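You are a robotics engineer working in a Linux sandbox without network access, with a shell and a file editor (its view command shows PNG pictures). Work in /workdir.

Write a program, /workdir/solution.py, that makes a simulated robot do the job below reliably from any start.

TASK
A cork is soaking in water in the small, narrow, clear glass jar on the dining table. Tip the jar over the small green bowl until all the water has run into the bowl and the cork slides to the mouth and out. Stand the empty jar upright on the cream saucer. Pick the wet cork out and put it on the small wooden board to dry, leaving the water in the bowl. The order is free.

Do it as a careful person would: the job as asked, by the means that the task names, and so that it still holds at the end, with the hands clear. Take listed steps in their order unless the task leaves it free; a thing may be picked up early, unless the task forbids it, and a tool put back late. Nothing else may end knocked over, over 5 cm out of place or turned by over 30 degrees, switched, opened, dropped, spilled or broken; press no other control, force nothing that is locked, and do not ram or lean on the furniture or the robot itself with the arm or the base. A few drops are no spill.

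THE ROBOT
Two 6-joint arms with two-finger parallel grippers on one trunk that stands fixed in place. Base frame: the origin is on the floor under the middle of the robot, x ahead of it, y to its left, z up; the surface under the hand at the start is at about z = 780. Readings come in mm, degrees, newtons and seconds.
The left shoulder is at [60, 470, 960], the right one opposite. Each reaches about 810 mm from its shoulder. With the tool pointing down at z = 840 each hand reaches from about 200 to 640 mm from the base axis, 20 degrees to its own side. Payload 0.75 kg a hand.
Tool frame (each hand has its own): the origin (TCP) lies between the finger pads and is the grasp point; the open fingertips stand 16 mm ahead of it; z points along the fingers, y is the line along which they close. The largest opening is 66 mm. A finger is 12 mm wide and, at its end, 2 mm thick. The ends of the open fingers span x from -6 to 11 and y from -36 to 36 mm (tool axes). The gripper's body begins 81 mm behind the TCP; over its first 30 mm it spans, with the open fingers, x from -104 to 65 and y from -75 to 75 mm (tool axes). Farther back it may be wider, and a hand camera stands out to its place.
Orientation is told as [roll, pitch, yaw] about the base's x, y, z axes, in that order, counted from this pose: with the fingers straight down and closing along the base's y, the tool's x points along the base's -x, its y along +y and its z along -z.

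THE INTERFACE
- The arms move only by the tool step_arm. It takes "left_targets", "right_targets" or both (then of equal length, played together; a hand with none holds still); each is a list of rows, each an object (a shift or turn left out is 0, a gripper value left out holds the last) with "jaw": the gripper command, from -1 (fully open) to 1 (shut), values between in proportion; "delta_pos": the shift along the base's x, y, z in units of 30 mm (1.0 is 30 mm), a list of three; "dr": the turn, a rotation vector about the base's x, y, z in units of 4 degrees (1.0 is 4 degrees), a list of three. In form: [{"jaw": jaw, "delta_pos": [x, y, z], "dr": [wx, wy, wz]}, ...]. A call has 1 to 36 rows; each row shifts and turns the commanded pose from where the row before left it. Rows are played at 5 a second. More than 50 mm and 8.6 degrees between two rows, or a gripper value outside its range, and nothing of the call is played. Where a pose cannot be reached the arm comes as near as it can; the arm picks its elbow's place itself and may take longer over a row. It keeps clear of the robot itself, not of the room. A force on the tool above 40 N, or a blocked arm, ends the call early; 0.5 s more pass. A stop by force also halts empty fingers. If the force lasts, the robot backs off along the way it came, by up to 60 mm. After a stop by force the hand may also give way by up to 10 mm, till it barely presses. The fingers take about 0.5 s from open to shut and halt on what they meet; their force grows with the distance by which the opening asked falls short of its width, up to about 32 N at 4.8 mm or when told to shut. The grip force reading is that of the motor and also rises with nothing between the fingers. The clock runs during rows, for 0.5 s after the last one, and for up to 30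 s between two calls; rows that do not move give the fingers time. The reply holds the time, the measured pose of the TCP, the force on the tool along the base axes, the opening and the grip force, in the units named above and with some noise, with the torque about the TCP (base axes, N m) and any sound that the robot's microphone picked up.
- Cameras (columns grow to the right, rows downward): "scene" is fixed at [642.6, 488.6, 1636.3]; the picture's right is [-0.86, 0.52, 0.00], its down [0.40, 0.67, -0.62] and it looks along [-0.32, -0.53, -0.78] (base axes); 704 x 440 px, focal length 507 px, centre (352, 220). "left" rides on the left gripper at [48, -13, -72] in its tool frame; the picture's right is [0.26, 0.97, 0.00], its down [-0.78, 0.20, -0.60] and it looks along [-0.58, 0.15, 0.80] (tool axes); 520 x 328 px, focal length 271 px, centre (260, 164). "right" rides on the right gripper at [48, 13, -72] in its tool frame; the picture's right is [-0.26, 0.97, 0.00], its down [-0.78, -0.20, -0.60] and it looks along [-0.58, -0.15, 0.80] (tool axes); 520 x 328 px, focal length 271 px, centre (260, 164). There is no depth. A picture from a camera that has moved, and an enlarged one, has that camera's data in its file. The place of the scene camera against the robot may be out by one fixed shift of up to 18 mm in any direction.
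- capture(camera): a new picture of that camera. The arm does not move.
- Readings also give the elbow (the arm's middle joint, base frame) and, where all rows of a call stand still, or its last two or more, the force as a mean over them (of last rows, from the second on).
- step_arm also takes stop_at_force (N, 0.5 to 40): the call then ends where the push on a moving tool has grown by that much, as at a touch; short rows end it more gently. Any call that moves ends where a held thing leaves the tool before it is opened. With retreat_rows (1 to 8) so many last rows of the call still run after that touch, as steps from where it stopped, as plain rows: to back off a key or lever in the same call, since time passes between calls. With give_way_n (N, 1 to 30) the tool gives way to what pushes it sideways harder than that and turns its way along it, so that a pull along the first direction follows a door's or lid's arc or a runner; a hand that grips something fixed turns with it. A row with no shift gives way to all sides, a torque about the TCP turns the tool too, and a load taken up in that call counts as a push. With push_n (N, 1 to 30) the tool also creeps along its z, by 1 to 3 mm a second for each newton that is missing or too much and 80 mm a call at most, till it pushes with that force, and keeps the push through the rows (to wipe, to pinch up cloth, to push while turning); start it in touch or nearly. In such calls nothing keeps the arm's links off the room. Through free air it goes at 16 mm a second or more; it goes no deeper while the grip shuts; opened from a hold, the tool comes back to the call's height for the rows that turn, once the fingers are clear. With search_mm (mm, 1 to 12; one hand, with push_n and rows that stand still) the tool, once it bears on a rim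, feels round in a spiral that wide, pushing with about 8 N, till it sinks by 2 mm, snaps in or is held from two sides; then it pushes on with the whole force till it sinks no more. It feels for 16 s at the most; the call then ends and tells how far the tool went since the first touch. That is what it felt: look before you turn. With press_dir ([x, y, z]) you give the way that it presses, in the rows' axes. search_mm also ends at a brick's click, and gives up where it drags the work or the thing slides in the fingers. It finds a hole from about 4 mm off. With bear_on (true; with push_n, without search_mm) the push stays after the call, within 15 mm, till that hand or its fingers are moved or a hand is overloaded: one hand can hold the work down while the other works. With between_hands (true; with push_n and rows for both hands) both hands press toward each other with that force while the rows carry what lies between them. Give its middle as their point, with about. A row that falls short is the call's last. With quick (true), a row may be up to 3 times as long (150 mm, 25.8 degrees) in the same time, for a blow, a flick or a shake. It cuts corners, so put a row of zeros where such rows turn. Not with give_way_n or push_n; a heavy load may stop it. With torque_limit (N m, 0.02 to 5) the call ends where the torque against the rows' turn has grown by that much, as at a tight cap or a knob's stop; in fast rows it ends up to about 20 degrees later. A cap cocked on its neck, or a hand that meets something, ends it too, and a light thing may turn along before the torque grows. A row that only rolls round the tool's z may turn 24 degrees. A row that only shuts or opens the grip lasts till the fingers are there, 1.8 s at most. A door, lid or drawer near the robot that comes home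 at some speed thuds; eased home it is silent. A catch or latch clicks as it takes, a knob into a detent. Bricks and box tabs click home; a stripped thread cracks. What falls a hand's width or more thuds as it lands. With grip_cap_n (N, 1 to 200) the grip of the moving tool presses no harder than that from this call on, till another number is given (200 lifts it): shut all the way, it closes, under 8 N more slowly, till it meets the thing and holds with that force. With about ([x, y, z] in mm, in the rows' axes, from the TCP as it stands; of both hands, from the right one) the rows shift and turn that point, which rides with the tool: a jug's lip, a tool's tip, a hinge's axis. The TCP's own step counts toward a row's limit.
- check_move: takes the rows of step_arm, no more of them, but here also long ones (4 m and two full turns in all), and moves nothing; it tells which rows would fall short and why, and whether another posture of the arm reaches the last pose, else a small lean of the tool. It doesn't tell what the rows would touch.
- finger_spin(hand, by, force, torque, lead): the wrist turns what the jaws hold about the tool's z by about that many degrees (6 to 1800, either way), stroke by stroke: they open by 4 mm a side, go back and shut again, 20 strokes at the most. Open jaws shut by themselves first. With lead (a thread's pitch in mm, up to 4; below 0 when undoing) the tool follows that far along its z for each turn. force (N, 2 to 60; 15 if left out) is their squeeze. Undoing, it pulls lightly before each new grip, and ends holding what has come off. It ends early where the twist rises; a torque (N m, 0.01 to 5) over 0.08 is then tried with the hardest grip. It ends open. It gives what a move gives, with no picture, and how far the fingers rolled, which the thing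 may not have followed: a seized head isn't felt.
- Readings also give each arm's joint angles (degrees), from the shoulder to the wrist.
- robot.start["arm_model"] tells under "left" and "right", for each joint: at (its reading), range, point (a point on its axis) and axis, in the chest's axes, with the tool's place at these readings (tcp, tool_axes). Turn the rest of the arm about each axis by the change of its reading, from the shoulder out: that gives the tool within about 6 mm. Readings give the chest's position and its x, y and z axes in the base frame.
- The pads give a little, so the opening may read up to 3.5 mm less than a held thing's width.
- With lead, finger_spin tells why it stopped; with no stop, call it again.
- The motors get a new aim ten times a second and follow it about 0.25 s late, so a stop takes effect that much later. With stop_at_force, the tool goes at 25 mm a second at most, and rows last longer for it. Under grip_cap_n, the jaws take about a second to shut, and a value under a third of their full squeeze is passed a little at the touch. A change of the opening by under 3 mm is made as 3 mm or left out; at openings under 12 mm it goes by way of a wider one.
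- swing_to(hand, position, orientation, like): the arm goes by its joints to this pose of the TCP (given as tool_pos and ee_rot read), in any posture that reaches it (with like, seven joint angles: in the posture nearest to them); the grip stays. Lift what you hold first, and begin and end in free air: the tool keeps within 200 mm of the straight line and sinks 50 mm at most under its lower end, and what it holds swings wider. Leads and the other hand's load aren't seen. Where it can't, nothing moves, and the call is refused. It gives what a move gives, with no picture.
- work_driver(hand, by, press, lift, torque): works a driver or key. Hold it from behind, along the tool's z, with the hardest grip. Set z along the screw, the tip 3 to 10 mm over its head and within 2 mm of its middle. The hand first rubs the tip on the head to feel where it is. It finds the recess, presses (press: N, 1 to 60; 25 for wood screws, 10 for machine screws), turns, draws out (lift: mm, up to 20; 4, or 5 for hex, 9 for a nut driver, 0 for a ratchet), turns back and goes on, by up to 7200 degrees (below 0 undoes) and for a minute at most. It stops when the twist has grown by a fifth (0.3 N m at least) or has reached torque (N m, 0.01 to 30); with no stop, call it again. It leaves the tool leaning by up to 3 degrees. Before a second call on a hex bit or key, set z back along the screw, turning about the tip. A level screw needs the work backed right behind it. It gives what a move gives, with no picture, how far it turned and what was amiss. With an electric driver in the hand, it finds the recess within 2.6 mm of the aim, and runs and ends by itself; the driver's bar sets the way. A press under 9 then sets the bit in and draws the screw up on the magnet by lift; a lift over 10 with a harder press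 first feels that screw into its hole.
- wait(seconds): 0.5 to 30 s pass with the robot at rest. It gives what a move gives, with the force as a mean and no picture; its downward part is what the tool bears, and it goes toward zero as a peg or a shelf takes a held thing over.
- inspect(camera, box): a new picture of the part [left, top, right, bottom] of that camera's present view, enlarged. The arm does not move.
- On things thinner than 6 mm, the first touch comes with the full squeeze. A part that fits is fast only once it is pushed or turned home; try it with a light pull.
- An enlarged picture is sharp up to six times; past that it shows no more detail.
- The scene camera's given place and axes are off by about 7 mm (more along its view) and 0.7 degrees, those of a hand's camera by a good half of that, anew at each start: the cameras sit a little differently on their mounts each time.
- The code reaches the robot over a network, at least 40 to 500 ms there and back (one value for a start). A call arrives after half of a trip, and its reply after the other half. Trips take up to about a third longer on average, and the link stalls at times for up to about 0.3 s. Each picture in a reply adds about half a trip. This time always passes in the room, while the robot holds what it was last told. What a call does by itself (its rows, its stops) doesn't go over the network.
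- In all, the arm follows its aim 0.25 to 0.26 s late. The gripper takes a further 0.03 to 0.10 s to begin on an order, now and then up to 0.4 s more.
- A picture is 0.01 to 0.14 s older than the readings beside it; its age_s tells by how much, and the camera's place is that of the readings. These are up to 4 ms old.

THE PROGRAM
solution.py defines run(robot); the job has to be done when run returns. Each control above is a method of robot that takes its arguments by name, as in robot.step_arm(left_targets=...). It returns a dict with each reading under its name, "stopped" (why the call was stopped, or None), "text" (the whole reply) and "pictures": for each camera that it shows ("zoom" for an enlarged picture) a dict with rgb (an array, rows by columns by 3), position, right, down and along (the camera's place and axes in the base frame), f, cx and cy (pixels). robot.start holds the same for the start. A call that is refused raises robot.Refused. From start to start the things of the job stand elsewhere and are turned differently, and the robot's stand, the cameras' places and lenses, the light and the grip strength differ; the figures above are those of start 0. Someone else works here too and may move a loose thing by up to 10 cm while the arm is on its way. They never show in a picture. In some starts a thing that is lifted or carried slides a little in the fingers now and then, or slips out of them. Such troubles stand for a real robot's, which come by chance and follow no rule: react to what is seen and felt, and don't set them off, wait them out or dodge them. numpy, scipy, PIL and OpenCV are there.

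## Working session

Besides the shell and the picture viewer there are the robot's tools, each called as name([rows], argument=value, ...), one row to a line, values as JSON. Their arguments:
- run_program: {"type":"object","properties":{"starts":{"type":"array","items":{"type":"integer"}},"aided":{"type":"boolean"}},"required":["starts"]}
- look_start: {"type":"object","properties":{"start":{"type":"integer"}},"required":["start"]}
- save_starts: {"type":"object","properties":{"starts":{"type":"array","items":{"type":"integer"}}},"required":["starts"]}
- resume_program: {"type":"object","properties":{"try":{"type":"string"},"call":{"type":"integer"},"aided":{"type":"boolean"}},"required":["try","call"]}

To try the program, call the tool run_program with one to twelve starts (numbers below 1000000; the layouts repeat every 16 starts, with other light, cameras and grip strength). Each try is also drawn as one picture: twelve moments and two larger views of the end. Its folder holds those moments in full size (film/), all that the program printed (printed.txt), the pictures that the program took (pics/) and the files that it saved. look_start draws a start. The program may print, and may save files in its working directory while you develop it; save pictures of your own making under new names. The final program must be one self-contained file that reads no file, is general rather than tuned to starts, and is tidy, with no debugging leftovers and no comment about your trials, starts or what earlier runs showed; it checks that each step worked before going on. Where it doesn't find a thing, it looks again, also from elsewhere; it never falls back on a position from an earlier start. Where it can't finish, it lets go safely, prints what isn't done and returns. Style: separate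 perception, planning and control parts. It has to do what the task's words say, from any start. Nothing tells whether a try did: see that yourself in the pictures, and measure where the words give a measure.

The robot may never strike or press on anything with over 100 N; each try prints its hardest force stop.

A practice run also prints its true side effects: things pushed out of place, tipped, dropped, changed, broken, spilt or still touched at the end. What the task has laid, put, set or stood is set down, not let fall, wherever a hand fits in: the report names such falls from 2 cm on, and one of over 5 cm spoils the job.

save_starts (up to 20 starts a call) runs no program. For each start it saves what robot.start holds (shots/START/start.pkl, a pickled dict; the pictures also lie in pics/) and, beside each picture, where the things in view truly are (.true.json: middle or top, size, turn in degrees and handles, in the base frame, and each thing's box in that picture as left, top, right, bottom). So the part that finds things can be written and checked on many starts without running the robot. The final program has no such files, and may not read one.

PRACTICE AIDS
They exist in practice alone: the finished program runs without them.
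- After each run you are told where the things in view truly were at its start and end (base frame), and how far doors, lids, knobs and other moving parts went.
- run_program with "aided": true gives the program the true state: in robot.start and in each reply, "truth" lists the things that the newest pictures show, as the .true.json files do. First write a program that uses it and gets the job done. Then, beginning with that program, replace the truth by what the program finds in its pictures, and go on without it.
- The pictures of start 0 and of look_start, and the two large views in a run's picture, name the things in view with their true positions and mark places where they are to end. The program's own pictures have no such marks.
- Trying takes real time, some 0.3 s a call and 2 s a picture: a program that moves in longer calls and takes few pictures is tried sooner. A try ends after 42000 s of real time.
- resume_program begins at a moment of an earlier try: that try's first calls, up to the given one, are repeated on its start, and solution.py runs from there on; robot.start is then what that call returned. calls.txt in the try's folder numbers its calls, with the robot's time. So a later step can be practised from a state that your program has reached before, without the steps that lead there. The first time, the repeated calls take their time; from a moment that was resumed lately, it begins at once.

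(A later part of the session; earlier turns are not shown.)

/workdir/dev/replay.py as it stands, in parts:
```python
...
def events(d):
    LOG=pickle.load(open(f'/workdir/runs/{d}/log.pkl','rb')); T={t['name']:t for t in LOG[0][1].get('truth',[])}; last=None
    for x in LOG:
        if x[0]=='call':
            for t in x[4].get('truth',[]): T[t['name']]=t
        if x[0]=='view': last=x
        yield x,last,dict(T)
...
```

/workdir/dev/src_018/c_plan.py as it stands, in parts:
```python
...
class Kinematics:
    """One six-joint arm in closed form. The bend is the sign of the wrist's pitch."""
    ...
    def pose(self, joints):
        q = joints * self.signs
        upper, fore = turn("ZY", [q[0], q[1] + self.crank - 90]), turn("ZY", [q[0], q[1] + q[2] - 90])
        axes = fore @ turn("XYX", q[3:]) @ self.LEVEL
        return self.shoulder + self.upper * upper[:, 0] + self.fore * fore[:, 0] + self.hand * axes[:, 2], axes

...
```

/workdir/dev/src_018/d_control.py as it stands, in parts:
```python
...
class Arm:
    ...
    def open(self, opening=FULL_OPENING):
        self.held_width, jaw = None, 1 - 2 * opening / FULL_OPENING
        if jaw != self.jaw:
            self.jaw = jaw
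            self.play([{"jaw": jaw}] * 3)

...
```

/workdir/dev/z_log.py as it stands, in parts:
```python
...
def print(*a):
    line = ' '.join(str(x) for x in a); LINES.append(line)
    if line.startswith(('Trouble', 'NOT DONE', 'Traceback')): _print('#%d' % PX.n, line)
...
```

run_program(starts=[456,457,459,460,472,473,475,476,448,450,451,454], aided=true)

```text
start 456: the program ran to its end; ended at 149 s after 87 calls; force stops 0; side effects: none; picture: runs/020_start456/film.png
truly, at the start (base frame, mm): glass jar middle [470.0, 70.0, 828.0], turned -90.0 degrees; bowl middle [555.0, -90.0, 812.0], turned -13.0 degrees; saucer middle [470.0, 230.0, 789.0], turned -90.0 degrees; wooden board middle [470.0, -280.0, 791.0], turned -90.0 degrees
truly, at the end (base frame, mm): glass jar middle [469.0, 230.0, 833.0], turned -76.0 degrees; bowl middle [555.0, -90.0, 811.0], turned -12.0 degrees; saucer middle [471.0, 230.0, 789.0], turned -89.0 degrees; cork middle [474.0, -274.0, 813.0], turned 99.0 degrees; wooden board middle [469.0, -280.0, 791.0], turned -90.0 degrees

start 457: the program ran to its end; ended at 135 s after 87 calls; force stops 0; side effects: none; picture: runs/020_start457/film.png
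truly, at the start (base frame, mm): glass jar middle [420.0, 120.0, 828.0], turned -90.0 degrees; bowl middle [504.0, -34.0, 812.0], turned -136.0 degrees; saucer middle [420.0, 280.0, 789.0], turned -90.0 degrees; cork middle [420.0, 120.0, 809.0], turned -96.0 degrees; wooden board middle [420.0, -230.0, 791.0], turned -90.0 degrees
truly, at the end (base frame, mm): glass jar middle [424.0, 282.0, 833.0], turned -74.0 degrees; bowl middle [504.0, -34.0, 811.0], turned -136.0 degrees; saucer middle [419.0, 280.0, 789.0], turned -90.0 degrees; cork middle [412.0, -238.0, 813.0], turned -114.0 degrees; wooden board middle [419.0, -232.0, 791.0], turned -90.0 degrees
#1 Trouble: the left arm cannot swing there (it found no way there; nothing moved).

start 459: the program ran to its end; ended at 151 s after 90 calls; force stops 0; side effects: none; picture: runs/020_start459/film.png
truly, at the start (base frame, mm): glass jar middle [470.0, 70.0, 828.0], turned -90.0 degrees; bowl middle [510.0, -67.0, 812.0], turned 81.0 degrees; saucer middle [470.0, 230.0, 789.0], turned -90.0 degrees; wooden board middle [470.0, -280.0, 791.0], turned -90.0 degrees
truly, at the end (base frame, mm): glass jar middle [469.0, 239.0, 833.0], turned -76.0 degrees; bowl middle [511.0, -66.0, 811.0], turned 81.0 degrees; saucer middle [470.0, 230.0, 789.0], turned -90.0 degrees; cork middle [490.0, -271.0, 813.0], turned 24.0 degrees; wooden board middle [470.0, -280.0, 791.0], turned -90.0 degrees

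start 460: the program ran to its end; ended at 133 s after 86 calls; force stops 0; side effects: none; picture: runs/020_start460/film.png
truly, at the start (base frame, mm): glass jar middle [470.0, 20.0, 828.0], turned -90.0 degrees; bowl middle [514.0, -120.0, 812.0], turned 63.0 degrees; saucer middle [470.0, 180.0, 789.0], turned -90.0 degrees; wooden board middle [470.0, -330.0, 791.0], turned -90.0 degrees
truly, at the end (base frame, mm): glass jar middle [468.0, 181.0, 833.0], turned -78.0 degrees; bowl middle [514.0, -120.0, 811.0], turned 63.0 degrees; saucer middle [471.0, 179.0, 789.0], turned -90.0 degrees; cork middle [483.0, -336.0, 813.0], turned 114.0 degrees; wooden board middle [469.0, -331.0, 791.0], turned -90.0 degrees

start 472: the program ran to its end; ended at 139 s after 88 calls; force stops 1, the hardest at 50 N; side effects: none; picture: runs/020_start472/film.png
truly, at the start (base frame, mm): glass jar middle [470.0, 70.0, 828.0], turned -90.0 degrees; bowl middle [555.0, -90.0, 812.0], turned -13.0 degrees; saucer middle [470.0, 230.0, 789.0], turned -90.0 degrees; wooden board middle [470.0, -280.0, 791.0], turned -90.0 degrees
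truly, at the end (base frame, mm): glass jar middle [471.0, 226.0, 833.0], turned -77.0 degrees; bowl middle [554.0, -96.0, 811.0], turned -16.0 degrees; saucer middle [471.0, 229.0, 789.0], turned -89.0 degrees; cork middle [473.0, -295.0, 813.0], turned 120.0 degrees; wooden board middle [473.0, -281.0, 791.0], turned -89.0 degrees

start 473: the program ran to its end; ended at 141 s after 86 calls; force stops 0; side effects: none; picture: runs/020_start473/film.png
truly, at the start (base frame, mm): glass jar middle [420.0, 120.0, 828.0], turned -90.0 degrees; bowl middle [504.0, -34.0, 812.0], turned -136.0 degrees; saucer middle [420.0, 280.0, 789.0], turned -90.0 degrees; cork middle [420.0, 120.0, 810.0], turned -91.0 degrees; wooden board middle [420.0, -230.0, 791.0], turned -90.0 degrees
truly, at the end (base frame, mm): glass jar middle [421.0, 281.0, 833.0], turned -74.0 degrees; bowl middle [499.0, -38.0, 811.0], turned -147.0 degrees; saucer middle [419.0, 281.0, 789.0], turned -90.0 degrees; cork middle [412.0, -214.0, 813.0], turned -156.0 degrees; wooden board middle [420.0, -230.0, 791.0], turned -90.0 degrees

start 475: the program ran to its end; ended at 150 s after 84 calls; force stops 0; side effects: none; picture: runs/020_start475/film.png
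truly, at the start (base frame, mm): glass jar middle [470.0, 70.0, 828.0], turned -90.0 degrees; bowl middle [510.0, -67.0, 812.0], turned 81.0 degrees; saucer middle [470.0, 230.0, 789.0], turned -90.0 degrees; wooden board middle [470.0, -280.0, 791.0], turned -90.0 degrees
truly, at the end (base frame, mm): glass jar middle [474.0, 234.0, 833.0], turned -75.0 degrees; bowl middle [510.0, -67.0, 811.0], turned 82.0 degrees; saucer middle [470.0, 230.0, 789.0], turned -89.0 degrees; cork middle [480.0, -278.0, 813.0], turned -109.0 degrees; wooden board middle [469.0, -281.0, 791.0], turned -90.0 degrees

start 476: the program ran to its end; ended at 168 s after 84 calls; force stops 0; side effects: none; picture: runs/020_start476/film.png
truly, at the start (base frame, mm): glass jar middle [470.0, 20.0, 828.0], turned -90.0 degrees; bowl middle [514.0, -120.0, 812.0], turned 63.0 degrees; saucer middle [470.0, 180.0, 789.0], turned -90.0 degrees; wooden board middle [470.0, -330.0, 791.0], turned -90.0 degrees
truly, at the end (base frame, mm): glass jar middle [480.0, 178.0, 833.0], turned -85.0 degrees; bowl middle [514.0, -120.0, 811.0], turned 63.0 degrees; saucer middle [471.0, 180.0, 789.0], turned -91.0 degrees; cork middle [477.0, -345.0, 812.0], turned 95.0 degrees; wooden board middle [469.0, -331.0, 791.0], turned -90.0 degrees

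start 448: the program ran to its end; ended at 138 s after 85 calls; force stops 0; side effects: none; picture: runs/020_start448/film.png
truly, at the start (base frame, mm): glass jar middle [470.0, 70.0, 828.0], turned -90.0 degrees; bowl middle [402.0, -70.0, 811.0], turned -136.0 degrees; saucer middle [470.0, 230.0, 789.0], turned -90.0 degrees; wooden board middle [470.0, -280.0, 791.0], turned -90.0 degrees
truly, at the end (base frame, mm): glass jar middle [473.0, 234.0, 833.0], turned -75.0 degrees; bowl middle [402.0, -70.0, 811.0], turned -136.0 degrees; saucer middle [471.0, 231.0, 789.0], turned -90.0 degrees; cork middle [472.0, -284.0, 812.0], turned -170.0 degrees; wooden board middle [469.0, -280.0, 791.0], turned -90.0 degrees

start 450: the program ran to its end; ended at 205 s after 122 calls; force stops 0; side effects: none; picture: runs/020_start450/film.png
truly, at the start (base frame, mm): glass jar middle [470.0, 120.0, 828.0], turned -90.0 degrees; bowl middle [434.0, -22.0, 812.0], turned -152.0 degrees; saucer middle [470.0, 280.0, 789.0], turned -90.0 degrees; wooden board middle [470.0, -230.0, 791.0], turned -90.0 degrees
truly, at the end (base frame, mm): glass jar middle [478.0, 281.0, 833.0], turned -68.0 degrees; bowl middle [434.0, -22.0, 811.0], turned -152.0 degrees; saucer middle [472.0, 280.0, 789.0], turned -90.0 degrees; cork middle [464.0, -231.0, 813.0], turned -3.0 degrees; wooden board middle [467.0, -230.0, 791.0], turned -90.0 degrees
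#23 Trouble: the jar slid in the fingers.
#37 Trouble: the left hand lost its hold.

start 451: the program ran to its end; ended at 159 s after 84 calls; force stops 0; side effects: none; picture: runs/020_start451/film.png
truly, at the start (base frame, mm): glass jar middle [470.0, 120.0, 828.0], turned -90.0 degrees; bowl middle [396.0, -33.0, 812.0], turned 0.0 degrees; saucer middle [470.0, 280.0, 789.0], turned -90.0 degrees; wooden board middle [470.0, -230.0, 791.0], turned -90.0 degrees
truly, at the end (base frame, mm): glass jar middle [471.0, 281.0, 833.0], turned -74.0 degrees; bowl middle [396.0, -33.0, 811.0], turned 0.0 degrees; saucer middle [470.0, 280.0, 789.0], turned -90.0 degrees; cork middle [451.0, -207.0, 813.0], turned -150.0 degrees; wooden board middle [470.0, -229.0, 791.0], turned -90.0 degrees

start 454: the program ran to its end; ended at 148 s after 85 calls; force stops 0; side effects: none; picture: runs/020_start454/film.png
truly, at the start (base frame, mm): glass jar middle [420.0, 70.0, 828.0], turned -90.0 degrees; bowl middle [404.0, -85.0, 812.0], turned -167.0 degrees; saucer middle [420.0, 230.0, 789.0], turned -90.0 degrees; wooden board middle [420.0, -280.0, 791.0], turned -90.0 degrees
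truly, at the end (base frame, mm): glass jar middle [416.0, 233.0, 833.0], turned -77.0 degrees; bowl middle [403.0, -85.0, 811.0], turned -167.0 degrees; saucer middle [421.0, 229.0, 789.0], turned -89.0 degrees; cork middle [418.0, -277.0, 821.0], turned -5.0 degrees; wooden board middle [420.0, -280.0, 791.0], turned -90.0 degrees
```

```bash
cd /workdir; grep -v "find jar" runs/020_start450/log.txt | sed -n '/^#12 /,/^#60 /p' | cut -c1-200
```

```text
#12 l t=22.9 n=7 [467.8 116.8 846.7] err [-1.6 -0.8  0.9] dq [ 0.1 -0.3  0.   0.8  0.4 -0.9] way +++--+ F [2.0, -3.3, 4.5] w 66.0
      true cork [470. 120. 812.] tilt 38 yaw -94.0
#13 jaw 47.6 30.2 [465.9, 116.3, 846.1]
      true glass jar [467. 121. 828.] tilt 0 yaw -88.0
      true cork [467. 121. 812.] tilt 38 yaw -65.0
#14 l t=25.9 n=2 [465.9 116.3 876.1] err [-1.4  0.5 -1. ] dq [ 0.1 -0.1  0.1  1.1  0.1 -1. ] way +--++- F [-2.5, 1.0, -9.0] w 47.8
      true glass jar [469. 119. 829.] tilt 1 yaw -89.0
      true cork [470. 119. 813.] tilt 38 yaw -66.0
#16 l t=28.0 n=1 [465.9 116.3 875.1] err [ 0.1 -1.   1. ] dq [-0.1 -0.1 -0.  -0.6  0.3  0.3] way -+---+ F [-4.7, 4.6, 4.0] w 47.6
#17 l t=29.4 n=2 [465.9 116.3 871.1] err [ 0.8 -1.8  4. ] dq [-0.1 -0.3 -0.2 -0.5  0.3  0. ] way -+---+ F [-4.7, 5.0, 5.8] w 47.6
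      true glass jar [471. 118. 828.] tilt 1 yaw -89.0
#18 l t=30.8 n=2 [465.9 116.3 867.1] err [ 1.1 -2.3  7.6] dq [-0.1 -0.7 -0.  -1.4  0.3  0.7] way -++--+ F [3.6, -3.6, 7.7] w 47.6
#19 l t=32.2 n=2 [465.9 116.3 863.1] err [ 1.7 -2.  10.8] dq [-0.1 -1.1  0.  -1.3  0.   0.5] way +++--+ F [-1.0, 2.4, 11.1] w 47.6
      true glass jar [469. 120. 829.] tilt 1 yaw -89.0
      true cork [468. 120. 813.] tilt 37 yaw -65.0
#20 l t=33.4 n=1 [465.9 116.3 873.9] err [ 0.5 -0.6  1.2] dq [-0.1 -0.1 -0.  -0.5  0.1  0. ] way +--++- F [-2.1, 1.9, -7.4] w 47.6
#21 jaw 65.6 0.1 [466.5, 114.7, 875.9]
#22 l t=37.0 n=5 [432.2 128.3 916.7] err [ 2.2 -0.6  2.3] dq [-0.3 -0.  -0.2 -0.8  0.3  0.6] way +-++-- F [9.6, -10.5, -6.4] w 65.6
#23 l t=38.4 n=2 [434.4 127.7 951. ] err [-1.3  1.3  0.1] dq [ 0.1 -0.3  0.2  0.7 -0.2 -0.8] way +--++- F [-0.4, 2.1, -8.0] w 65.6
Trouble: the jar slid in the fingers.
#24 l t=39.7 n=2 [433.1 129.  976. ] err [-0.6  0.5 -1.4] dq [ 0.   0.   0.4 -1.   0.1  1.1] way +--+-- F [-0.1, 1.8, -8.8] w 65.6
#25 l t=41.5 n=3 [ 466.4  115.7 1026. ] err [-0.6 -0.6 -2.1] dq [-0.   0.1  0.2  0.2  0.3 -0.3] way -+-+-- F [-9.6, 12.1, -2.3] w 65.6
#27 l t=44.3 n=3 [468.8 117.7 948.3] err [0.8 0.3 3.3] dq [ 0.3 -0.1 -0.3 -0.2 -1.   0.4] way -++-++ F [3.2, -1.9, 5.5] w 65.6
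#29 l t=46.4 n=2 [466.4 118.5 900.1] err [-0.6 -1.1 -0.6] dq [ 0.1  0.1 -0.1  0.5  0.2 -0.5] way -++-++ F [1.4, -2.4, 4.4] w 65.6
#31 l t=48.2 n=1 [466.1 114.4 896.5] err [-0.4  1.9 -2. ] dq [-0.2 -0.   0.2  0.4  0.4 -0.9] way ++---+ F [-9.2, 10.7, 4.9] w 65.6
#32 l t=50.7 n=7 [466.1 114.4 839.3] err [ 0.6 -1.4  0.5] dq [-0.1  0.1 -0.1 -1.2  0.   1.6] way +++--+ F [2.3, -1.1, 5.3] w 65.6
      true glass jar [467. 118. 828.] tilt 0 yaw -89.0
      true cork [467. 118. 812.] tilt 38 yaw -66.0
#33 jaw 47.2 30.3 [466.7, 113.4, 839.1]
      true glass jar [467. 118. 853.] tilt 0 yaw -89.0
      true cork [467. 118. 838.] tilt 38 yaw -66.0
#34 l t=53.8 n=2 [466.7 113.4 869.1] err [-0.2 -0.5 -4.8] dq [ 0.1  0.7 -0.1 -0.5 -0.2  1. ] way +--++- F [-1.8, 2.1, -10.2] w 47.0
   TEXT stopped in row 5 (left hand): the held thing left the tool; the commanded pose is now the measured one ['stopped in row 5 (left hand): the held thing left the tool; the commanded pose is now t
      true glass jar [454. 112. 828.] tilt 0 yaw -91.0
      true cork [453. 112. 813.] tilt 38 yaw -30.0
#37 jaw 0.0 23.1 [421.8, 109.4, 908.4]
#37 l t=59.0 n=4 [420.3 110.2 901. ] err [ 1.5 -0.8  7.4] dq [ 0.  -0.7 -0.2  0.7 -0.1 -0.4] way +-+-++ F [-0.4, 0.0, -2.0] w 0.0
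Trouble: the left hand lost its hold.
#38 jaw 66.0 0.0 [422.1, 109.6, 908.6]
#39 l t=62.6 n=3 [422.1 109.6 951. ] err [ 1.5 -2.8 15.9] dq [ 0.2 -1.3 -0.6 -0.2 -0.3 -0.1] way +--++- F [-1.1, 0.2, -7.1] w 66.0
#40 l t=63.8 n=1 [423.6 106.8 976. ] err [ 0.1  0.  -0.1] dq [-0.1  0.   0.  -0.2  0.2  0.1] way +--++- F [-1.1, -0.5, -6.7] w 66.0
#41 l t=65.4 n=2 [ 421.8  109.4 1026. ] err [2.1 0.7 0.2] dq [-0.2  0.1  0.1 -1.   0.3  0.9] way +--+-- F [0.4, 1.9, -9.3] w 66.0
#43 l t=67.9 n=3 [455.3 107.4 950.9] err [-0.1 -1.3 -0.3] dq [ 0.2  0.2 -0.1 -0.5 -0.2  0.6] way -++-++ F [1.0, -3.0, 4.6] w 66.0
#45 l t=70.5 n=2 [451.5 110.2 906.5] err [-0.7  2.4 -0.5] dq [-0.2 -0.3  0.4 -0.   0.1  0. ] way -++--+ F [2.4, -1.3, 4.6] w 66.0
#47 l t=73.5 n=7 [450.  110.4 846.1] err [0.9 0.4 0.3] dq [-0.  -0.  -0.2  1.1  0.3 -1.3] way +++--+ F [3.4, -3.3, 6.1] w 66.0
#48 jaw 47.2 29.5 [450.8, 110.8, 846.2]
      true glass jar [453. 113. 856.] tilt 1 yaw -91.0
      true cork [453. 113. 840.] tilt 37 yaw -30.0
#49 l t=76.7 n=2 [450.8 110.8 876.2] err [-0.3 -0.4 -2.8] dq [ 0.1  0.3 -0.2  1.   0.3 -1. ] way +--++- F [1.6, -3.4, -7.6] w 47.2
      true glass jar [426. 112. 885.] tilt 4 yaw -95.0
      true cork [427. 111. 869.] tilt 42 yaw -33.0
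#51 l t=79.6 n=3 [420.3 110.2 901. ] err [2.4 0.4 2.7] dq [-0.1 -0.1 -0.2  0.5 -0.5 -0.4] way +-+++- F [10.6, -11.8, -9.4] w 47.2
#52   find bowl 0.96 b0 [421.8 -17.3 775. ] yaw 148 lean [-0. -0.] moved [-15.9   3.3  -6.7] 0.12s
      true glass jar [410. 115. 883.] tilt 3 yaw -96.0
      true cork [410. 114. 867.] tilt 41 yaw -35.0
#53 l t=82.5 n=2 [406.7 113.8 901. ] err [-0.3  0.   0.4] dq [-0.  -0.1 -0.1  1.1  0.4 -1.3] way +-+-++ F [10.0, -13.0, -7.3] w 47.2
      true glass jar [484.  -4. 906.] tilt 97 yaw 67.0
      true cork [488.  -1. 896.] tilt 97 yaw -48.0
#54 jaw 46.8 29.7 [459.2, -10.1, 900.7]
      true glass jar [454. -29. 935.] tilt 131 yaw 42.0
      true cork [422. -15. 799.] tilt 90 yaw -4.0
#55 l t=97.6 n=66 [436.3 -24.8 923.1] err [-1.3 -0.6 -6.3] dq [-0.1 -0.4 -0.   1.4  3.1 -1.1] way +++--- F [2.6, -3.6, 2.7] w 46.8
      true glass jar [416. 116. 889.] tilt 8 yaw -96.0
#56 jaw 46.8 29.1 [410.3, 115.9, 908.7]
#57 jaw 46.8 29.8 [410.2, 116.1, 908.8]
#57 l t=106.6 n=36 [406.7 113.8 907. ] err [3.5 2.3 1.8] dq [ 0.1  0.2  0.5 -3.  -2.4  2.9] way --+--+ F [9.4, -10.4, -6.5] w 46.8
      true glass jar [475. 272. 876.] tilt 8 yaw -70.0
#58 l t=109.8 n=11 [471.  270.7 896. ] err [-0.1 -3.5  3.9] dq [ 0.5 -0.3 -0.2  0.1 -0.3 -0.1] way --++-- F [8.3, -6.7, -7.5] w 47.0
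#59   find saucer 0.97 b0 [467.1 281.1 779.3] yaw -2 lean [ 0.2 -0.2] moved [-3.9 10.4 -1.7] 0.05s
#60   share cork_field 0.047
```

```bash
cd /workdir; grep -B8 -A10 TEXT runs/020_start472/log.txt | cut -c1-260; echo ------473; grep -v "find jar" runs/020_start473/log.txt | sed -n '/^#48 /,/^#70 /p' | cut -c1-180; echo ------451;  sed -n '/^#62 /,$p' runs/020_start451/log.txt | cut -c1-180
```

```text
      true cork [ 467. -291.  823.] tilt 89 yaw 119.0
#73 r t=119.5 n=2 [ 473.9 -290.6  828.1] err [-0.7  0.7  0.9] dq [ 0.  -0.1 -0.1  0.4  0.3 -0.5] way -++--- F [3.5, 3.3, 6.7] w 21.5
      true cork [ 467. -291.  819.] tilt 89 yaw 119.0
#74 r t=120.7 n=2 [ 473.9 -290.6  824.1] err [-0.8  0.7  0.9] dq [-0.  -0.1 -0.1  0.5  0.5 -0.5] way -++--- F [3.8, 2.0, 6.2] w 21.5
      true cork [ 467. -291.  815.] tilt 89 yaw 119.0
#75 r t=121.9 n=2 [ 473.9 -290.6  820.1] err [-0.7  0.5  1.3] dq [-0.1 -0.2 -0.   0.6  0.4 -0.6] way -++--- F [4.2, 1.3, 5.2] w 21.5
      true cork [ 468. -291.  813.] tilt 90 yaw 119.0
#76 r t=123.1 n=2 [ 473.9 -290.6  816.1] err [-0.1  1.   3.3] dq [-0.  -0.4 -0.1  0.6  0.5 -0.6] way -++--- F [1.6, 1.3, 8.8] w 21.5
   TEXT stopped in row 3 (right hand): the force on the tool passed its limit at 50 N (the readings are from after the stop); the commanded pose is now the measured one ['stopped in row 3 (right hand): the force on the tool passed its limit at 50 N (the readin
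#78 jaw 21.5 14.1 [474.9, -289.3, 819.6]
#78 r t=125.9 n=2 [ 473.9 -290.6  812.1] err [1.  1.3 7.5] dq [-0.  -0.9 -0.3  0.4  0.8 -0.5] way -+++-- F [-3.0, -1.8, -1.4] w 21.5
#79 r t=126.9 n=1 [ 473.9 -290.6  819.6] err [ 1.4  1.4 -0.6] dq [ 0.4  0.2 -0.1 -1.1 -0.5  1.4] way -++-++ F [-2.8, -3.0, 5.8] w 21.5
      true cork [ 473. -296.  813.] tilt 90 yaw 120.0
      true wooden board [ 473. -281.  791.] tilt 0 yaw -89.0
#80 jaw 40.3 0.0 [475.6, -288.3, 819.4]
#81 r t=130.5 n=5 [ 463.3 -296.6  876.9] err [ 4.4  3.5 -0.5] dq [ 0.7  0.6 -0.7 -1.7 -0.6  2. ] way --+-++ F [9.4, 4.9, -5.1] w 40.5
#82 r t=132.3 n=5 [ 467.7 -293.1  951. ] err [ 1.3 -0.6  0.5] dq [-0.1  0.1 -0.3 -0.1  0.1  0.3] way ----++ F [-0.8, 0.6, -9.4] w 40.5
#83 jaw 66.0 0.1 [469.5, -293.7, 952.7]
#84 r t=135.4 n=4 [ 426.2 -311.3  971. ] err [0.8 0.5 0.3] dq [ 0.2 -0.  -0.  -0.3 -0.3  0.1] way ++--++ F [-14.2, -7.0, -4.2] w 66.0
------473
#48   find bowl 0.85 b0 [504.3 -26.8 782.8] yaw 57 lean [0. 0.] moved [-2.7 -1.4 -0.7] 0.11s
#49   find cork 0.70 b0 [474.7 -16.4 800.4] yaw 273 lean [-0.  0.] moved [-29.5  10.4  14.4] 0.76s
#50 r t=89.5 n=9 [457.3 -53.9 889. ] err [-0.1 -0.4  1.2] dq [-0.1  0.4 -1.2  0.3  1.6  0. ] way ++--+- F [-15.9, -16.6, -2.3] w 65.9
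#51   find cork 0.73 b0 [479.3 -11.9 792.4] yaw 280 lean [-0.  0.] moved [4.6 4.5 6.4] 0.65s
#52 jaw 39.9 0.0 [457.4, -54.0, 890.4]
      true bowl [502. -36. 812.] tilt 1 yaw -141.0
#53 r t=93.2 n=3 [469.2 -23.  842. ] err [-0.7 -0.6  1.9] dq [ 0.1 -0.2 -0.1 -0.2  0.5  0.4] way ++---- F [-14.4, -17.0, 3.3] w 39.9
#54   find cork 0.70 b0 [475.4 -13.7 792.4] yaw 287 lean [0. 0.] moved [-3.9 -1.8  6.4] 0.30s
#55 r t=94.9 n=2 [472.9 -23.1 841.7] err [ 0.3  0.7 -2.9] dq [ 0.   0.4 -0.1 -0.1 -0.2 -0.2] way -+-+-- F [-14.0, -15.3, -0.2] w 39.9
#56 r t=95.9 n=1 [473.7 -22.2 837.2] err [-0.3 -0.3  0.9] dq [-0.  -0.2  0.1  0.1  0.1 -0.3] way -+-+-+ F [-14.9, -15.9, 2.2] w 39.9
#57 r t=97.1 n=2 [474.4 -21.4 833.2] err [ 0.3 -0.9  2.7] dq [-0.1 -0.3  0.   0.1  0.3 -0.3] way -+-+-+ F [-5.8, -7.1, 4.2] w 39.9
      true cork [475. -19. 806.] tilt 128 yaw 152.0
#58 r t=98.4 n=2 [475.1 -20.6 829.2] err [-0.4 -1.3  2.1] dq [-0.1 -0.3  0.1  0.1  0.4 -0.3] way ++-+-+ F [-14.9, -16.7, 4.1] w 39.9
      true bowl [500. -36. 813.] tilt 4 yaw -142.0
#59 r t=99.6 n=2 [475.9 -19.8 825.2] err [-0.5 -1.4  2.7] dq [-0.1 -0.4  0.1  0.1  0.5 -0.3] way ++---+ F [-16.1, -17.3, 4.0] w 39.9
#60 r t=100.8 n=2 [476.2 -19.4 823.2] err [-0.3 -1.1  2.3] dq [-0.1 -0.2 -0.   0.1  0.5 -0.3] way ++---+ F [-15.4, -17.1, 3.0] w 39.9
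      true bowl [500. -37. 812.] tilt 0 yaw -144.0
      true cork [483. -15. 806.] tilt 125 yaw 168.0
#61 jaw 28.8 0.1 [476.0, -20.1, 824.8]
#62 r t=103.5 n=2 [477.  -18.6 819.2] err [ 0.4 -0.6  2.1] dq [-0.1 -0.2 -0.1  0.1  0.3 -0.3] way ++---+ F [1.0, -0.5, 4.1] w 28.8
      true bowl [498. -38. 812.] tilt 1 yaw -147.0
      true cork [485. -14. 805.] tilt 122 yaw 174.0
#63 r t=104.8 n=2 [477.6 -17.9 815.8] err [ 0.7 -0.8  3.1] dq [-0.1 -0.5  0.3 -0.1 -0.1 -0.2] way ++---+ F [-9.0, -11.7, 4.2] w 28.8
#64   find cork 0.89 b2 [482.9 -11.1 788.6] yaw 100 lean [0. 0.] moved [7.5 2.6 2.6] 0.67s
      true cork [482. -15. 806.] tilt 127 yaw 177.0
#65 jaw 21.8 13.4 [478.6, -18.4, 818.5]
      true cork [482. -15. 867.] tilt 126 yaw 178.0
#66 r t=108.9 n=5 [477.4 -19.7 886. ] err [ 1.2  1.1 -5.9] dq [-0.   1.3 -1.4 -0.   0.7 -0.1] way +---++ F [7.2, 8.2, -5.6] w 21.8
      true cork [ 414. -315.  874.] tilt 126 yaw -177.0
#67 r t=114.7 n=21 [ 419.8 -316.2  881. ] err [-5.6 -5.5  5.7] dq [-0.3 -1.8  1.2 -0.8  0.6 -0.1] way -+++-- F [1.5, -0.8, 7.1] w 21.4
#68   find board 0.71 b0 [ 417.  -227.3  782.4] yaw 90 lean [0.2 2.5] moved [0.8 2.5 1.4] 0.36s
      true cork [ 416. -219.  870.] tilt 127 yaw -178.0
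#69 r t=116.9 n=4 [ 417.  -227.3  883.7] err [-1.4  2.8 -0.6] dq [ 0.2 -0.1  0.4  0.6 -0.9 -0. ] way ++--++ F [-10.6, -9.1, -0.3] w 21.4
      true cork [ 417. -222.  867.] tilt 126 yaw -178.0
#70 r t=117.9 n=1 [ 417.  -227.3  880.1] err [-0.5  0.7 -0.4] dq [ 0.1  0.   0.  -0.  -0.1  0.1] way -+--++ F [-12.5, -7.4, -0.1] w 21.4
------451
#62   find cork 0.93 b2 [392.8  -5.5 789.9] yaw 144 lean [0. 0.] moved [-10.3   0.2   3.9] 0.53s
      true cork [392.  -1. 806.] tilt 129 yaw -173.0
#63 jaw 23.4 12.8 [400.0, -12.0, 810.3]
      true cork [392.   0. 875.] tilt 129 yaw -173.0
#64 r t=122.0 n=5 [399.3 -13.  886. ] err [ 0.9  1.3 -6.8] dq [ 0.   1.4 -1.4 -0.1  0.6  0.1] way ----+- F [1.5, 0.5, -7.6] w 23.2
      true cork [ 481. -289.  883.] tilt 129 yaw -176.0
#65 r t=126.8 n=19 [ 491.9 -298.8  881. ] err [-3.5 -1.3  4.8] dq [ 0.1 -1.   0.7 -0.1  0.3 -0.1] way --++-- F [15.9, 7.7, -2.3] w 22.7
#66   find board 0.80 b0 [ 464.1 -232.2  781.9] yaw 93 lean [2.  1.1] moved [-1.7 -0.9  0.9] 0.27s
      true cork [ 457. -221.  881.] tilt 129 yaw -177.0
#67 r t=129.2 n=3 [ 464.1 -232.2  882.8] err [-0.1 -0.2  1.1] dq [ 0.  -0.5  0.7 -0.1 -0.9  0. ] way ++--++ F [-13.2, -8.2, 0.1] w 22.7
      true cork [ 456. -221.  841.] tilt 129 yaw -177.0
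#68 r t=131.2 n=5 [ 464.1 -232.2  843.3] err [-0.9 -0.4  0.5] dq [ 0.1 -0.2  0.2 -0.1  0.1  0.2] way ++++-- F [1.0, 1.5, 5.5] w 22.7
      true cork [ 456. -221.  836.] tilt 129 yaw -177.0
#69 r t=132.6 n=2 [ 464.1 -232.2  839.3] err [-1.2 -0.6  0.1] dq [ 0.  -0.1  0.2 -0.1  0.1  0.2] way ++++-- F [-0.6, -0.4, 5.8] w 22.7
      true cork [ 457. -221.  834.] tilt 129 yaw -177.0
#70 r t=134.1 n=2 [ 464.1 -232.2  835.3] err [-0.7 -0.3  1.3] dq [ 0.1 -0.2  0.1 -0.1  0.2  0.2] way ++++-- F [1.6, 1.4, 6.5] w 22.7
      true cork [ 456. -221.  829.] tilt 129 yaw -177.0
#71 r t=135.6 n=2 [ 464.1 -232.2  831.3] err [-1.  -0.3  0.4] dq [ 0.1 -0.1  0.1 -0.1  0.2  0.2] way ++++-- F [-0.7, -0.6, 5.7] w 22.7
      true cork [ 455. -222.  825.] tilt 129 yaw -177.0
#72 r t=137.1 n=2 [ 464.1 -232.2  827.3] err [-1.7 -0.8  0.4] dq [ 0.1 -0.2  0.2 -0.1  0.3  0.2] way ++++-- F [-1.9, -1.8, 5.5] w 22.7
      true cork [ 457. -221.  822.] tilt 129 yaw -177.0
#73 r t=138.5 n=2 [ 464.1 -232.2  823.3] err [-0.7 -0.1  1.9] dq [ 0.1 -0.2 -0.1 -0.2  0.5  0.4] way ++-+-- F [-9.5, -6.5, 4.6] w 22.7
      true cork [ 460. -223.  824.] tilt 141 yaw 172.0
#74 r t=140.0 n=2 [ 464.1 -232.2  819.3] err [ 1.  -1.5  3.8] dq [-0.2 -0.5  0.  -0.2  0.3  0.1] way -+++-- F [2.2, -0.2, 9.3] w 21.8
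#75 r t=141.2 n=1 [ 464.1 -232.2  823.1] err [ 0.8 -0.6  1.2] dq [-0.1 -0.1 -0.2 -0.1  0.2  0.1] way ++-++- F [-12.9, -8.8, 1.3] w 21.8
      true cork [ 451. -207.  813.] tilt 90 yaw -150.0
#76 jaw 39.9 0.1 [464.5, -232.1, 824.2]
#77 r t=144.8 n=5 [ 463.4 -233.8  884.2] err [ 1.   1.6 -2.2] dq [ 0.1  0.6 -0.6  0.   0.3 -0. ] way ----++ F [1.0, 1.7, -9.0] w 39.9
#78 r t=146.9 n=5 [ 464.4 -232.2  951. ] err [ 1.7 -0.9 -0.3] dq [-0.1  0.   0.  -0.2 -0.3  0.4] way ----++ F [0.8, 0.5, -8.2] w 39.9
#79 jaw 65.9 0.0 [466.1, -232.8, 951.9]
#80 r t=153.2 n=15 [ 419.3 -258.6  971. ] err [ 0.2 -0.   1.9] dq [-0.2 -1.   1.1  0.4 -1.6 -0.7] way +-+-++ F [14.5, 9.0, -0.3] w 65.9
#81   find board 0.83 b0 [ 466.5 -231.1  780.2] yaw 92 lean [1.6 0.2] moved [ 2.4  1.1 -0.8] 0.29s
#82   find cork 0.89 b0 [ 446.4 -212.8  801.1] yaw 123 lean [-0.  0.] moved [-20.1  18.3   0.1] 0.69s
#83 r t=156.7 n=2 [ 419.5 -258.6  991. ] err [0.2 0.3 0.2] dq [ 0.   0.2 -0.3 -0.   0.3  0. ] way +---++ F [2.7, 0.8, -8.2] w 65.9
#84 r t=158.9 n=6 [ 412.3 -395.  1041. ] err [-0.4  0.2  1.5] dq [ 0.  -0.3  0.1 -0.  -0.1  0.4] way --+-+- F [10.9, 2.8, -0.9] w 65.9
Done: pour the water and the cork into the bowl.
Done: stand the jar on the saucer.
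Done: clear the left hand.
Done: put the cork on the board.
Done: clear the right hand.
```

```bash
cd /workdir/dev; cat an_td.py; cat > an_td2.py <<'E'
from replay import *
rows=[]
for d in sorted(x for x in os.listdir('../runs') if x[:3] in('015','016','018','020')):
    if not os.path.exists(f'../runs/{d}/log.pkl'): continue
    seq=[]; last=None
    for x,lv,T in events(d):
        if x[0]=='call' and x[2]=='step_arm': last=x[4]
        if x[0]=='move' and not x[10]:
            side=x[2]; w=last[side+'_gripper_width']
            name='glass jar' if side=='left' else 'cork'
            if (side=='left' and 44<w<50) or (side=='right' and 19<w<25):
                K=Kinematics(pickle.load(open(f'../runs/{d}/log.pkl','rb'))[0][1],side) if not seq else K
                goal=K.pose(x[4])[0]; seq.append((side,x[1],goal[2],last[side+'_tool_pos'][2]-goal[2],last[side+'_wrist_force'][2],T[name]['foot_top_z'][0],bool(last['stopped'])))
                continue
        if x[0]=='call' and x[2]=='step_arm' and seq and len({tuple(r) for r in x[3].get('left_targets',x[3].get('right_targets'))})==1 and len(x[3].get('left_targets',x[3].get('right_targets')))==3:
            print('%-13s %s'%(d,seq[0][0][0]),' '.join('%.0f:%.1f/%.1f'%(s[5]-(786 if s[0]=='left' else 801),s[3],s[4]) for s in seq[:-1])); seq=[]
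E
python an_td2.py
```

```text
import re,sys,glob
for d in sys.argv[1:]:
    L=open(f'/workdir/runs/{d}/log.txt').read().split('\n'); seq=[]; prev=None; z=''
    for l in L:
        m=re.match(r'#(\d+) (\w) t=\S+ n=(\d+) \[(.*?)\] err \[(.*?)\].* F \[(.*?)\] w (\S+)',l)
        if m:
            n,s,k,p,e,F,w=m.groups(); p=[float(x) for x in p.split()]; e=[float(x) for x in e.split()]; F=eval('['+F+']')
            if prev and k=='2' and abs(prev[0][0]-p[0])+abs(prev[0][1]-p[1])<.2 and 0<prev[0][2]-p[2]<4.1:
                if not seq: seq=['%s w%s'%(s,w),'(%.1f %.1f)'%(prev[1][2],prev[2][2])]
                seq.append('(%.1f %.1f)'%(e[2],F[2]))
            elif seq: print(d,' '.join(seq)); seq=[]
            prev=(p,e,F)
015_start201  l 17:0.4/7.0 12:-0.4/6.3 8:-1.1/6.7 4:-0.5/6.7 0:-1.0/7.1 0:2.2/9.7 0:6.1/13.7
015_start201  r 13:-0.1/6.1 9:0.3/7.2 6:1.7/3.4 3:2.7/5.9 -3:-0.1/5.7 -5:1.9/6.8 -5:4.5/11.4
015_start207  l 14:0.1/4.0 10:0.7/4.5 6:-0.1/4.5 2:0.5/4.4 -1:1.7/5.1 -1:5.8/8.8 -1:9.1/9.9
015_start207  r 17:0.9/5.2 13:0.3/1.7 9:0.4/5.6 6:1.3/4.2 1:0.4/4.5 -2:1.8/4.2 -2:5.1/12.0
015_start400  l 22:0.6/6.1 16:-0.4/4.1 12:-0.6/5.3 9:1.0/6.1 5:0.4/5.3 0:-0.6/6.7 0:3.2/9.7
015_start400  r 15:2.8/6.3 11:2.7/4.4 7:2.5/5.0 3:2.1/5.3 -1:2.1/3.7 -3:3.7/8.1 -2:6.4/13.5
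015_start401  l 15:-0.8/6.3 10:-1.3/6.6 5:-2.2/6.9 1:-2.1/6.8 0:1.0/9.6 0:4.6/14.1
015_start401  r 12:-0.9/6.2 8:-0.8/3.4 5:0.2/5.4 1:0.1/4.8 -4:-0.8/5.3 -5:1.9/8.5 -5:4.9/13.8
015_start402  l 14:0.1/4.8 10:-0.1/5.5 6:0.5/4.3 3:1.1/5.1 0:2.1/7.2 0:5.5/9.7
015_start402  r 12:-0.9/6.5 7:-1.9/6.7 2:-3.2/3.1 -2:-3.0/3.7 -5:-2.6/7.5 -5:1.0/10.7 -5:4.8/15.2
015_start403  l 18:-0.2/6.3 13:-0.6/5.8 9:-0.9/5.4 5:-0.7/5.6 1:-0.5/5.0 0:1.7/7.4 0:5.5/11.1
015_start403  r 17:0.8/6.1 13:0.3/2.9 8:-0.5/4.2 6:1.5/4.7 2:2.1/4.4 -1:1.9/8.1 -2:5.5/13.5
015_start404  l 11:0.1/5.5 8:0.5/5.4 3:-0.3/4.7 0:0.5/4.6 -1:3.2/8.9 -1:6.6/11.7
015_start404  r 15:1.6/6.3 10:0.3/2.6 7:1.4/5.5 3:1.3/6.4 -1:1.7/5.2 -3:2.7/9.5
015_start405  l 12:-0.1/6.6 8:-0.5/5.5 4:-0.9/5.8 0:-0.6/5.3 0:2.7/8.9 0:6.0/12.2
015_start405  r 19:2.0/5.7 14:1.0/5.7 11:1.6/5.3 7:1.9/6.1 3:1.7/5.7 0:2.5/8.6 0:5.8/14.8
015_start406  l 15:-0.1/5.0 11:0.0/6.0 7:0.5/5.6 3:0.1/6.3 0:0.1/6.5 0:3.8/9.3
015_start406  r 15:0.1/5.2 12:0.3/5.6 7:-0.3/5.6 3:0.1/6.3 -1:0.1/7.0 -1:3.5/13.8
015_start408  l 14:-0.0/4.6 11:0.4/5.5 6:-0.0/5.1 3:0.1/6.6 0:1.3/7.4 -1:5.1/9.8
015_start408  r 17:1.5/5.7 14:2.5/3.5 11:3.8/5.6 9:5.0/5.5 2:2.5/6.7 -1:3.8/4.3 -1:7.2/9.8
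015_start409  l 14:0.7/6.3 10:0.2/6.7 6:0.7/6.5 2:0.1/6.7 -2:0.5/6.5 -2:3.8/11.2
015_start409  r 15:-0.8/5.3 9:-0.5/4.1 5:-0.3/4.7 1:-0.9/3.2 -1:0.7/5.5 -2:3.8/10.9
015_start411  l 18:0.2/5.8 14:-0.2/5.3 11:0.7/6.2 6:0.3/5.7 1:-1.0/5.7 -1:1.1/8.6 -1:4.5/10.2
015_start411  r 16:0.7/5.2 11:-0.3/5.2 8:0.4/6.2 4:0.8/5.7 -1:-0.1/5.7 -1:2.9/10.7
016_start416  l 14:-0.9/5.5 9:-2.0/5.5 5:-1.9/5.3 0:-2.4/5.4 -2:-0.9/7.2 -2:3.0/10.0
016_start418  l 15:-2.1/4.8 13:-0.9/4.9 9:-0.4/4.6 5:-1.2/4.9 1:-1.2/5.0 0:1.7/8.5 -1:5.1/11.1
016_start418  r 16:0.9/6.1 12:1.3/3.0 10:3.2/5.4 6:3.2/5.8 3:4.1/6.0 0:4.7/6.7 -3:5.8/8.5 -3:8.9/12.9
016_start421  l 14:-0.3/6.5 10:-0.7/6.5 5:-1.2/5.7 2:-0.6/6.7 0:1.2/9.4 0:5.1/12.1
016_start421  r 16:0.2/6.4 12:1.1/6.6 8:0.8/5.5 4:0.9/6.1 1:2.5/4.8 -3:1.9/5.3 -3:5.7/8.6 -3:7.2/14.0
016_start423  l 7:-0.4/4.8 3:-1.1/5.2 0:-0.2/5.1 0:3.5/4.8 0:6.5/7.6 0:9.9/10.5
016_start424  l 22:-0.2/5.0 17:-0.7/4.9 13:-0.7/5.4 10:0.4/6.7 6:-0.2/5.5 2:0.4/5.3 0:1.7/6.3 0:5.4/10.5
016_start424  r 15:0.1/6.1 13:2.5/4.3 11:4.0/5.8 2:-0.2/4.2 -1:0.3/3.3 -3:2.1/7.0 -3:5.1/11.7
016_start425  l 14:0.1/5.0 9:-1.0/6.7 5:-1.2/7.2 1:-0.5/6.9 0:1.7/8.9 0:5.2/11.7
016_start425  r 15:1.1/6.0 12:1.6/1.2 8:1.3/6.9 4:1.4/4.8 -1:0.5/4.4 -3:1.7/5.2 -3:3.6/13.4
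016_start427  l 10:0.1/6.3 6:-0.2/6.4 2:-0.4/5.9 -2:0.5/7.5 -2:4.5/10.6
016_start427  r 8:-0.2/5.6 4:-0.1/5.3 0:-0.0/4.9 -3:0.4/6.3 -5:1.4/8.7 -5:4.2/11.0
016_start428  l 17:0.0/6.0 12:-0.9/4.9 8:-0.4/5.0 5:0.3/5.3 1:0.3/5.4 -1:2.5/6.6 -1:6.0/11.2
016_start428  r 13:0.4/5.8 9:0.4/6.8 5:0.3/5.4 0:0.0/5.7 -3:0.2/5.3 -5:2.3/9.2
018_start433  l 13:-0.0/6.6 9:-0.1/5.9 5:-0.2/7.3 1:-0.4/6.9 -1:2.0/10.1 -1:5.0/12.5
018_start433  r 17:0.3/5.5 13:0.5/5.9 10:1.0/5.7 6:0.9/5.1 1:-0.3/5.6 -1:2.1/9.5
018_start436  l 14:-1.3/4.0 11:-0.9/6.2 7:-0.4/5.5 4:0.1/5.4 1:0.8/6.8 -1:3.1/8.8 0:6.9/12.7
018_start436  r 19:1.1/5.3 15:1.4/4.0 13:2.9/5.9 5:-0.9/3.3 2:0.3/4.1 -1:1.2/5.1 -2:4.0/10.8
018_start437  l 12:-0.9/6.0 7:-1.0/5.6 3:-1.9/7.0 -1:-1.3/6.0 -1:2.0/10.4
018_start437  r 14:1.2/5.8 9:0.9/6.0 5:0.7/2.9 2:1.6/5.3 -5:1.5/5.4 -5:4.1/9.8
018_start439  l -5:-0.7/-9.5 -5:3.2/4.4 -5:6.7/6.5 -5:10.4/7.8 -5:14.1/7.5
018_start439  l 7:1.4/5.0 2:0.6/5.6 -1:1.2/5.2 -1:4.8/7.6 0:8.0/10.3
018_start439  r 15:2.2/6.2 11:2.0/2.2 7:2.8/4.1 4:3.5/4.3 1:4.5/5.4 -5:1.9/7.8 -5:6.1/9.3
018_start440  l -4:1.4/-2.1 -5:3.7/6.0 -6:7.4/7.7 -5:11.3/10.2
018_start440  l 11:1.3/5.5 7:1.0/4.9 4:2.3/5.8 1:3.9/5.0 -2:4.9/7.7 -2:8.5/10.5
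018_start440  r 13:-0.2/6.7 9:0.7/5.7 4:-0.3/6.8 0:-0.3/5.2 -3:0.1/6.3 -5:2.1/8.3 -5:5.4/13.5
018_start441  l 18:2.3/6.6 13:1.1/6.2 9:0.8/6.7 5:1.0/6.5 1:0.8/6.5 0:3.0/7.9 0:6.2/11.3
018_start441  r 18:0.6/5.6 13:-0.2/6.7 10:0.7/4.0 6:0.7/6.3 2:0.4/6.6 0:1.5/5.8 0:4.8/10.2
018_start442  l -5:-0.9/-8.2 -6:2.8/5.1 -5:6.7/8.7 -6:10.3/10.5
018_start442  l 12:-2.7/4.1 8:-3.2/5.7 4:-3.4/5.6 0:-3.1/5.3 0:0.5/9.1 0:4.7/8.7 0:8.3/15.0
018_start442  r 12:-1.1/6.2 8:-1.2/4.8 4:-1.1/5.7 -2:-3.3/3.9 -4:-1.1/5.4 -5:0.8/9.8 -5:4.2/13.8
018_start443  l -3:0.3/-9.4 -2:4.2/3.0 -5:5.1/4.6 -5:8.8/6.0 -6:10.1/4.9 -6:12.8/9.8
018_start443  l 18:0.0/5.2 13:-1.4/6.2 9:-0.5/4.9 6:0.1/6.1 1:-0.4/5.8 0:2.1/7.8 0:5.5/11.3
018_start443  r 18:1.8/6.8 14:1.5/5.9 10:1.8/4.1 7:3.2/4.4 2:2.4/5.8 0:3.6/5.9 0:6.7/11.0
018_start444  l 25:-0.2/4.6 20:-1.3/7.1 18:1.1/5.7 14:1.3/5.6 7:-2.1/6.1 4:-0.4/5.7 0:-0.8/6.8 0:2.9/9.6
018_start444  r 12:0.9/5.8 8:0.8/5.8 5:1.8/7.0 -1:0.6/5.4 -4:1.1/5.4 -5:3.5/11.1
018_start445  l -4:0.4/-10.3 -5:2.7/3.3 -5:6.6/5.5 -6:10.3/5.3 -5:13.9/8.0 -6:17.4/10.0
018_start445  l 23:-0.1/5.3 19:-0.3/5.5 15:-0.7/4.7 12:0.2/5.0 6:-1.2/5.4 3:-1.0/5.3 -1:0.2/6.4 -1:3.5/8.4 0:6.7/10.3
018_start445  r 5:-0.1/4.4 0:-0.4/6.1 -4:-0.6/6.5 -5:0.8/9.4 -5:2.9/6.9 -5:4.8/12.8
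018_start446  l 25:-0.3/5.4 21:-0.1/4.5 19:1.5/3.7 12:-0.5/4.9 8:-0.5/5.0 4:-0.1/4.4 0:-0.5/5.0 0:2.9/8.6 0:6.7/11.3
018_start446  r 15:1.5/5.4 11:1.1/5.7 7:0.8/5.2 2:-0.0/5.6 -2:-0.4/3.8 -5:1.1/7.1 -5:4.6/12.3
018_start447  l 20:1.6/4.6 16:1.5/4.1 11:0.7/4.3 7:0.7/3.8 2:-0.8/4.5 -1:0.3/4.9 -2:3.9/7.7 -1:7.5/9.5
018_start447  r 16:-0.3/5.4 12:0.1/5.8 8:0.4/5.8 4:0.6/4.7 0:-0.2/5.9 -2:1.1/4.7 -3:2.7/9.6
020_start448  l 17:-1.4/5.1 13:-1.4/5.3 11:0.4/5.9 7:0.7/5.9 2:-0.2/5.1 0:1.5/6.0 0:5.0/10.0
020_start448  r 17:2.3/5.2 14:2.8/3.5 13:5.7/5.7 9:5.7/5.8 4:5.3/4.7 0:5.3/5.5 -1:7.7/9.9
020_start450  l -4:1.0/4.0 -5:4.0/5.8 -6:7.6/7.7 -6:10.8/11.1
020_start450  l 5:0.4/5.3 2:0.3/5.9 -2:0.8/6.3 -2:4.8/9.4
020_start450  r 14:-0.4/6.4 11:0.2/4.3 6:-0.7/6.5 1:-1.1/5.3 -2:-0.6/6.6 -5:0.5/5.6 -5:3.2/10.6
020_start451  l 16:0.7/5.9 12:0.6/6.5 8:0.8/5.4 4:0.3/5.2 0:0.2/5.7 0:4.4/8.6 -1:7.2/9.7
020_start451  r 15:0.5/5.5 10:0.1/5.8 7:1.3/6.5 2:0.4/5.7 -2:0.4/5.5 -4:1.9/4.6 -3:3.8/9.3
020_start454  l 17:0.3/5.0 14:0.4/6.0 9:-0.1/5.9 5:-0.3/5.8 2:0.6/5.2 0:2.2/8.6 0:5.9/11.6
020_start454  r 15:-0.1/5.3 12:0.7/6.8 8:-0.1/6.5 4:-0.1/6.9 0:-0.1/5.7 0:3.0/13.3
020_start456  l 16:0.2/5.3 12:0.1/5.2 7:-0.9/5.3 3:-1.2/5.6 0:-0.4/6.7 0:3.2/10.9
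020_start456  r 12:0.2/6.2 9:0.6/5.5 5:1.2/5.8 1:1.0/5.6 -3:1.1/6.6 -5:2.6/9.6
020_start457  l 14:1.4/5.2 9:0.8/6.1 5:0.7/7.0 1:0.5/6.5 -1:2.2/7.9 -1:5.2/12.1
020_start457  r 13:1.2/5.5 8:-0.1/6.9 4:0.0/6.5 1:0.7/6.4 -4:0.1/5.7 -5:2.9/9.6
020_start459  l 23:-1.3/5.8 19:-1.4/5.2 16:-0.9/5.5 12:-0.6/5.8 8:-0.8/6.0 3:-1.7/4.9 0:-0.3/6.3 0:3.4/9.8
020_start459  r 14:-0.2/6.5 11:1.4/3.9 8:2.3/4.6 2:0.3/5.3 -2:0.4/2.6 -5:1.4/5.2 -5:5.0/8.8 -5:8.5/12.6
020_start460  l 18:0.4/5.2 13:-0.5/5.4 10:0.3/4.9 6:0.5/4.4 3:1.4/5.4 0:2.0/8.2 0:5.7/11.1
020_start460  r 16:-0.1/5.5 12:0.0/2.0 7:-1.0/5.6 4:-0.2/3.4 0:0.7/4.4 -1:2.6/10.1
020_start472  l 17:-0.1/5.5 14:0.9/6.0 10:1.3/6.0 5:0.2/5.1 2:1.1/5.1 -1:2.4/8.3 -1:6.1/10.1
020_start472  r 13:0.9/5.5 10:1.2/6.1 5:0.9/6.7 1:0.9/6.2 -2:1.3/5.2 -4:3.3/8.8 -4:7.5/-1.4
020_start473  l 15:-1.8/6.0 11:-2.1/7.5 8:-0.7/7.5 4:-1.4/6.4 0:-1.5/7.7 0:2.0/9.9 0:5.0/13.6
020_start473  r 15:1.6/7.0 11:1.5/6.3 5:0.1/4.9 2:1.0/5.9 -2:0.8/5.9 -4:2.4/9.6
020_start475  l 17:-0.7/5.8 13:-0.7/5.7 10:0.2/5.5 5:-0.7/5.8 0:-1.3/5.8 0:2.2/8.1 0:5.5/9.9
020_start475  r 15:-1.1/6.8 12:-0.4/5.9 7:-1.1/5.5 4:-0.6/5.1 0:-0.1/6.3 -1:2.4/9.5
020_start476  l 15:-0.1/6.1 11:-0.2/5.3 6:-1.6/4.9 3:-0.3/5.4 -1:0.6/6.1 -1:4.5/9.2
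020_start476  r 11:0.2/5.1 7:-0.3/5.4 3:0.2/6.3 -1:-0.0/6.0 -5:-0.2/4.7 -6:2.8/11.2
```

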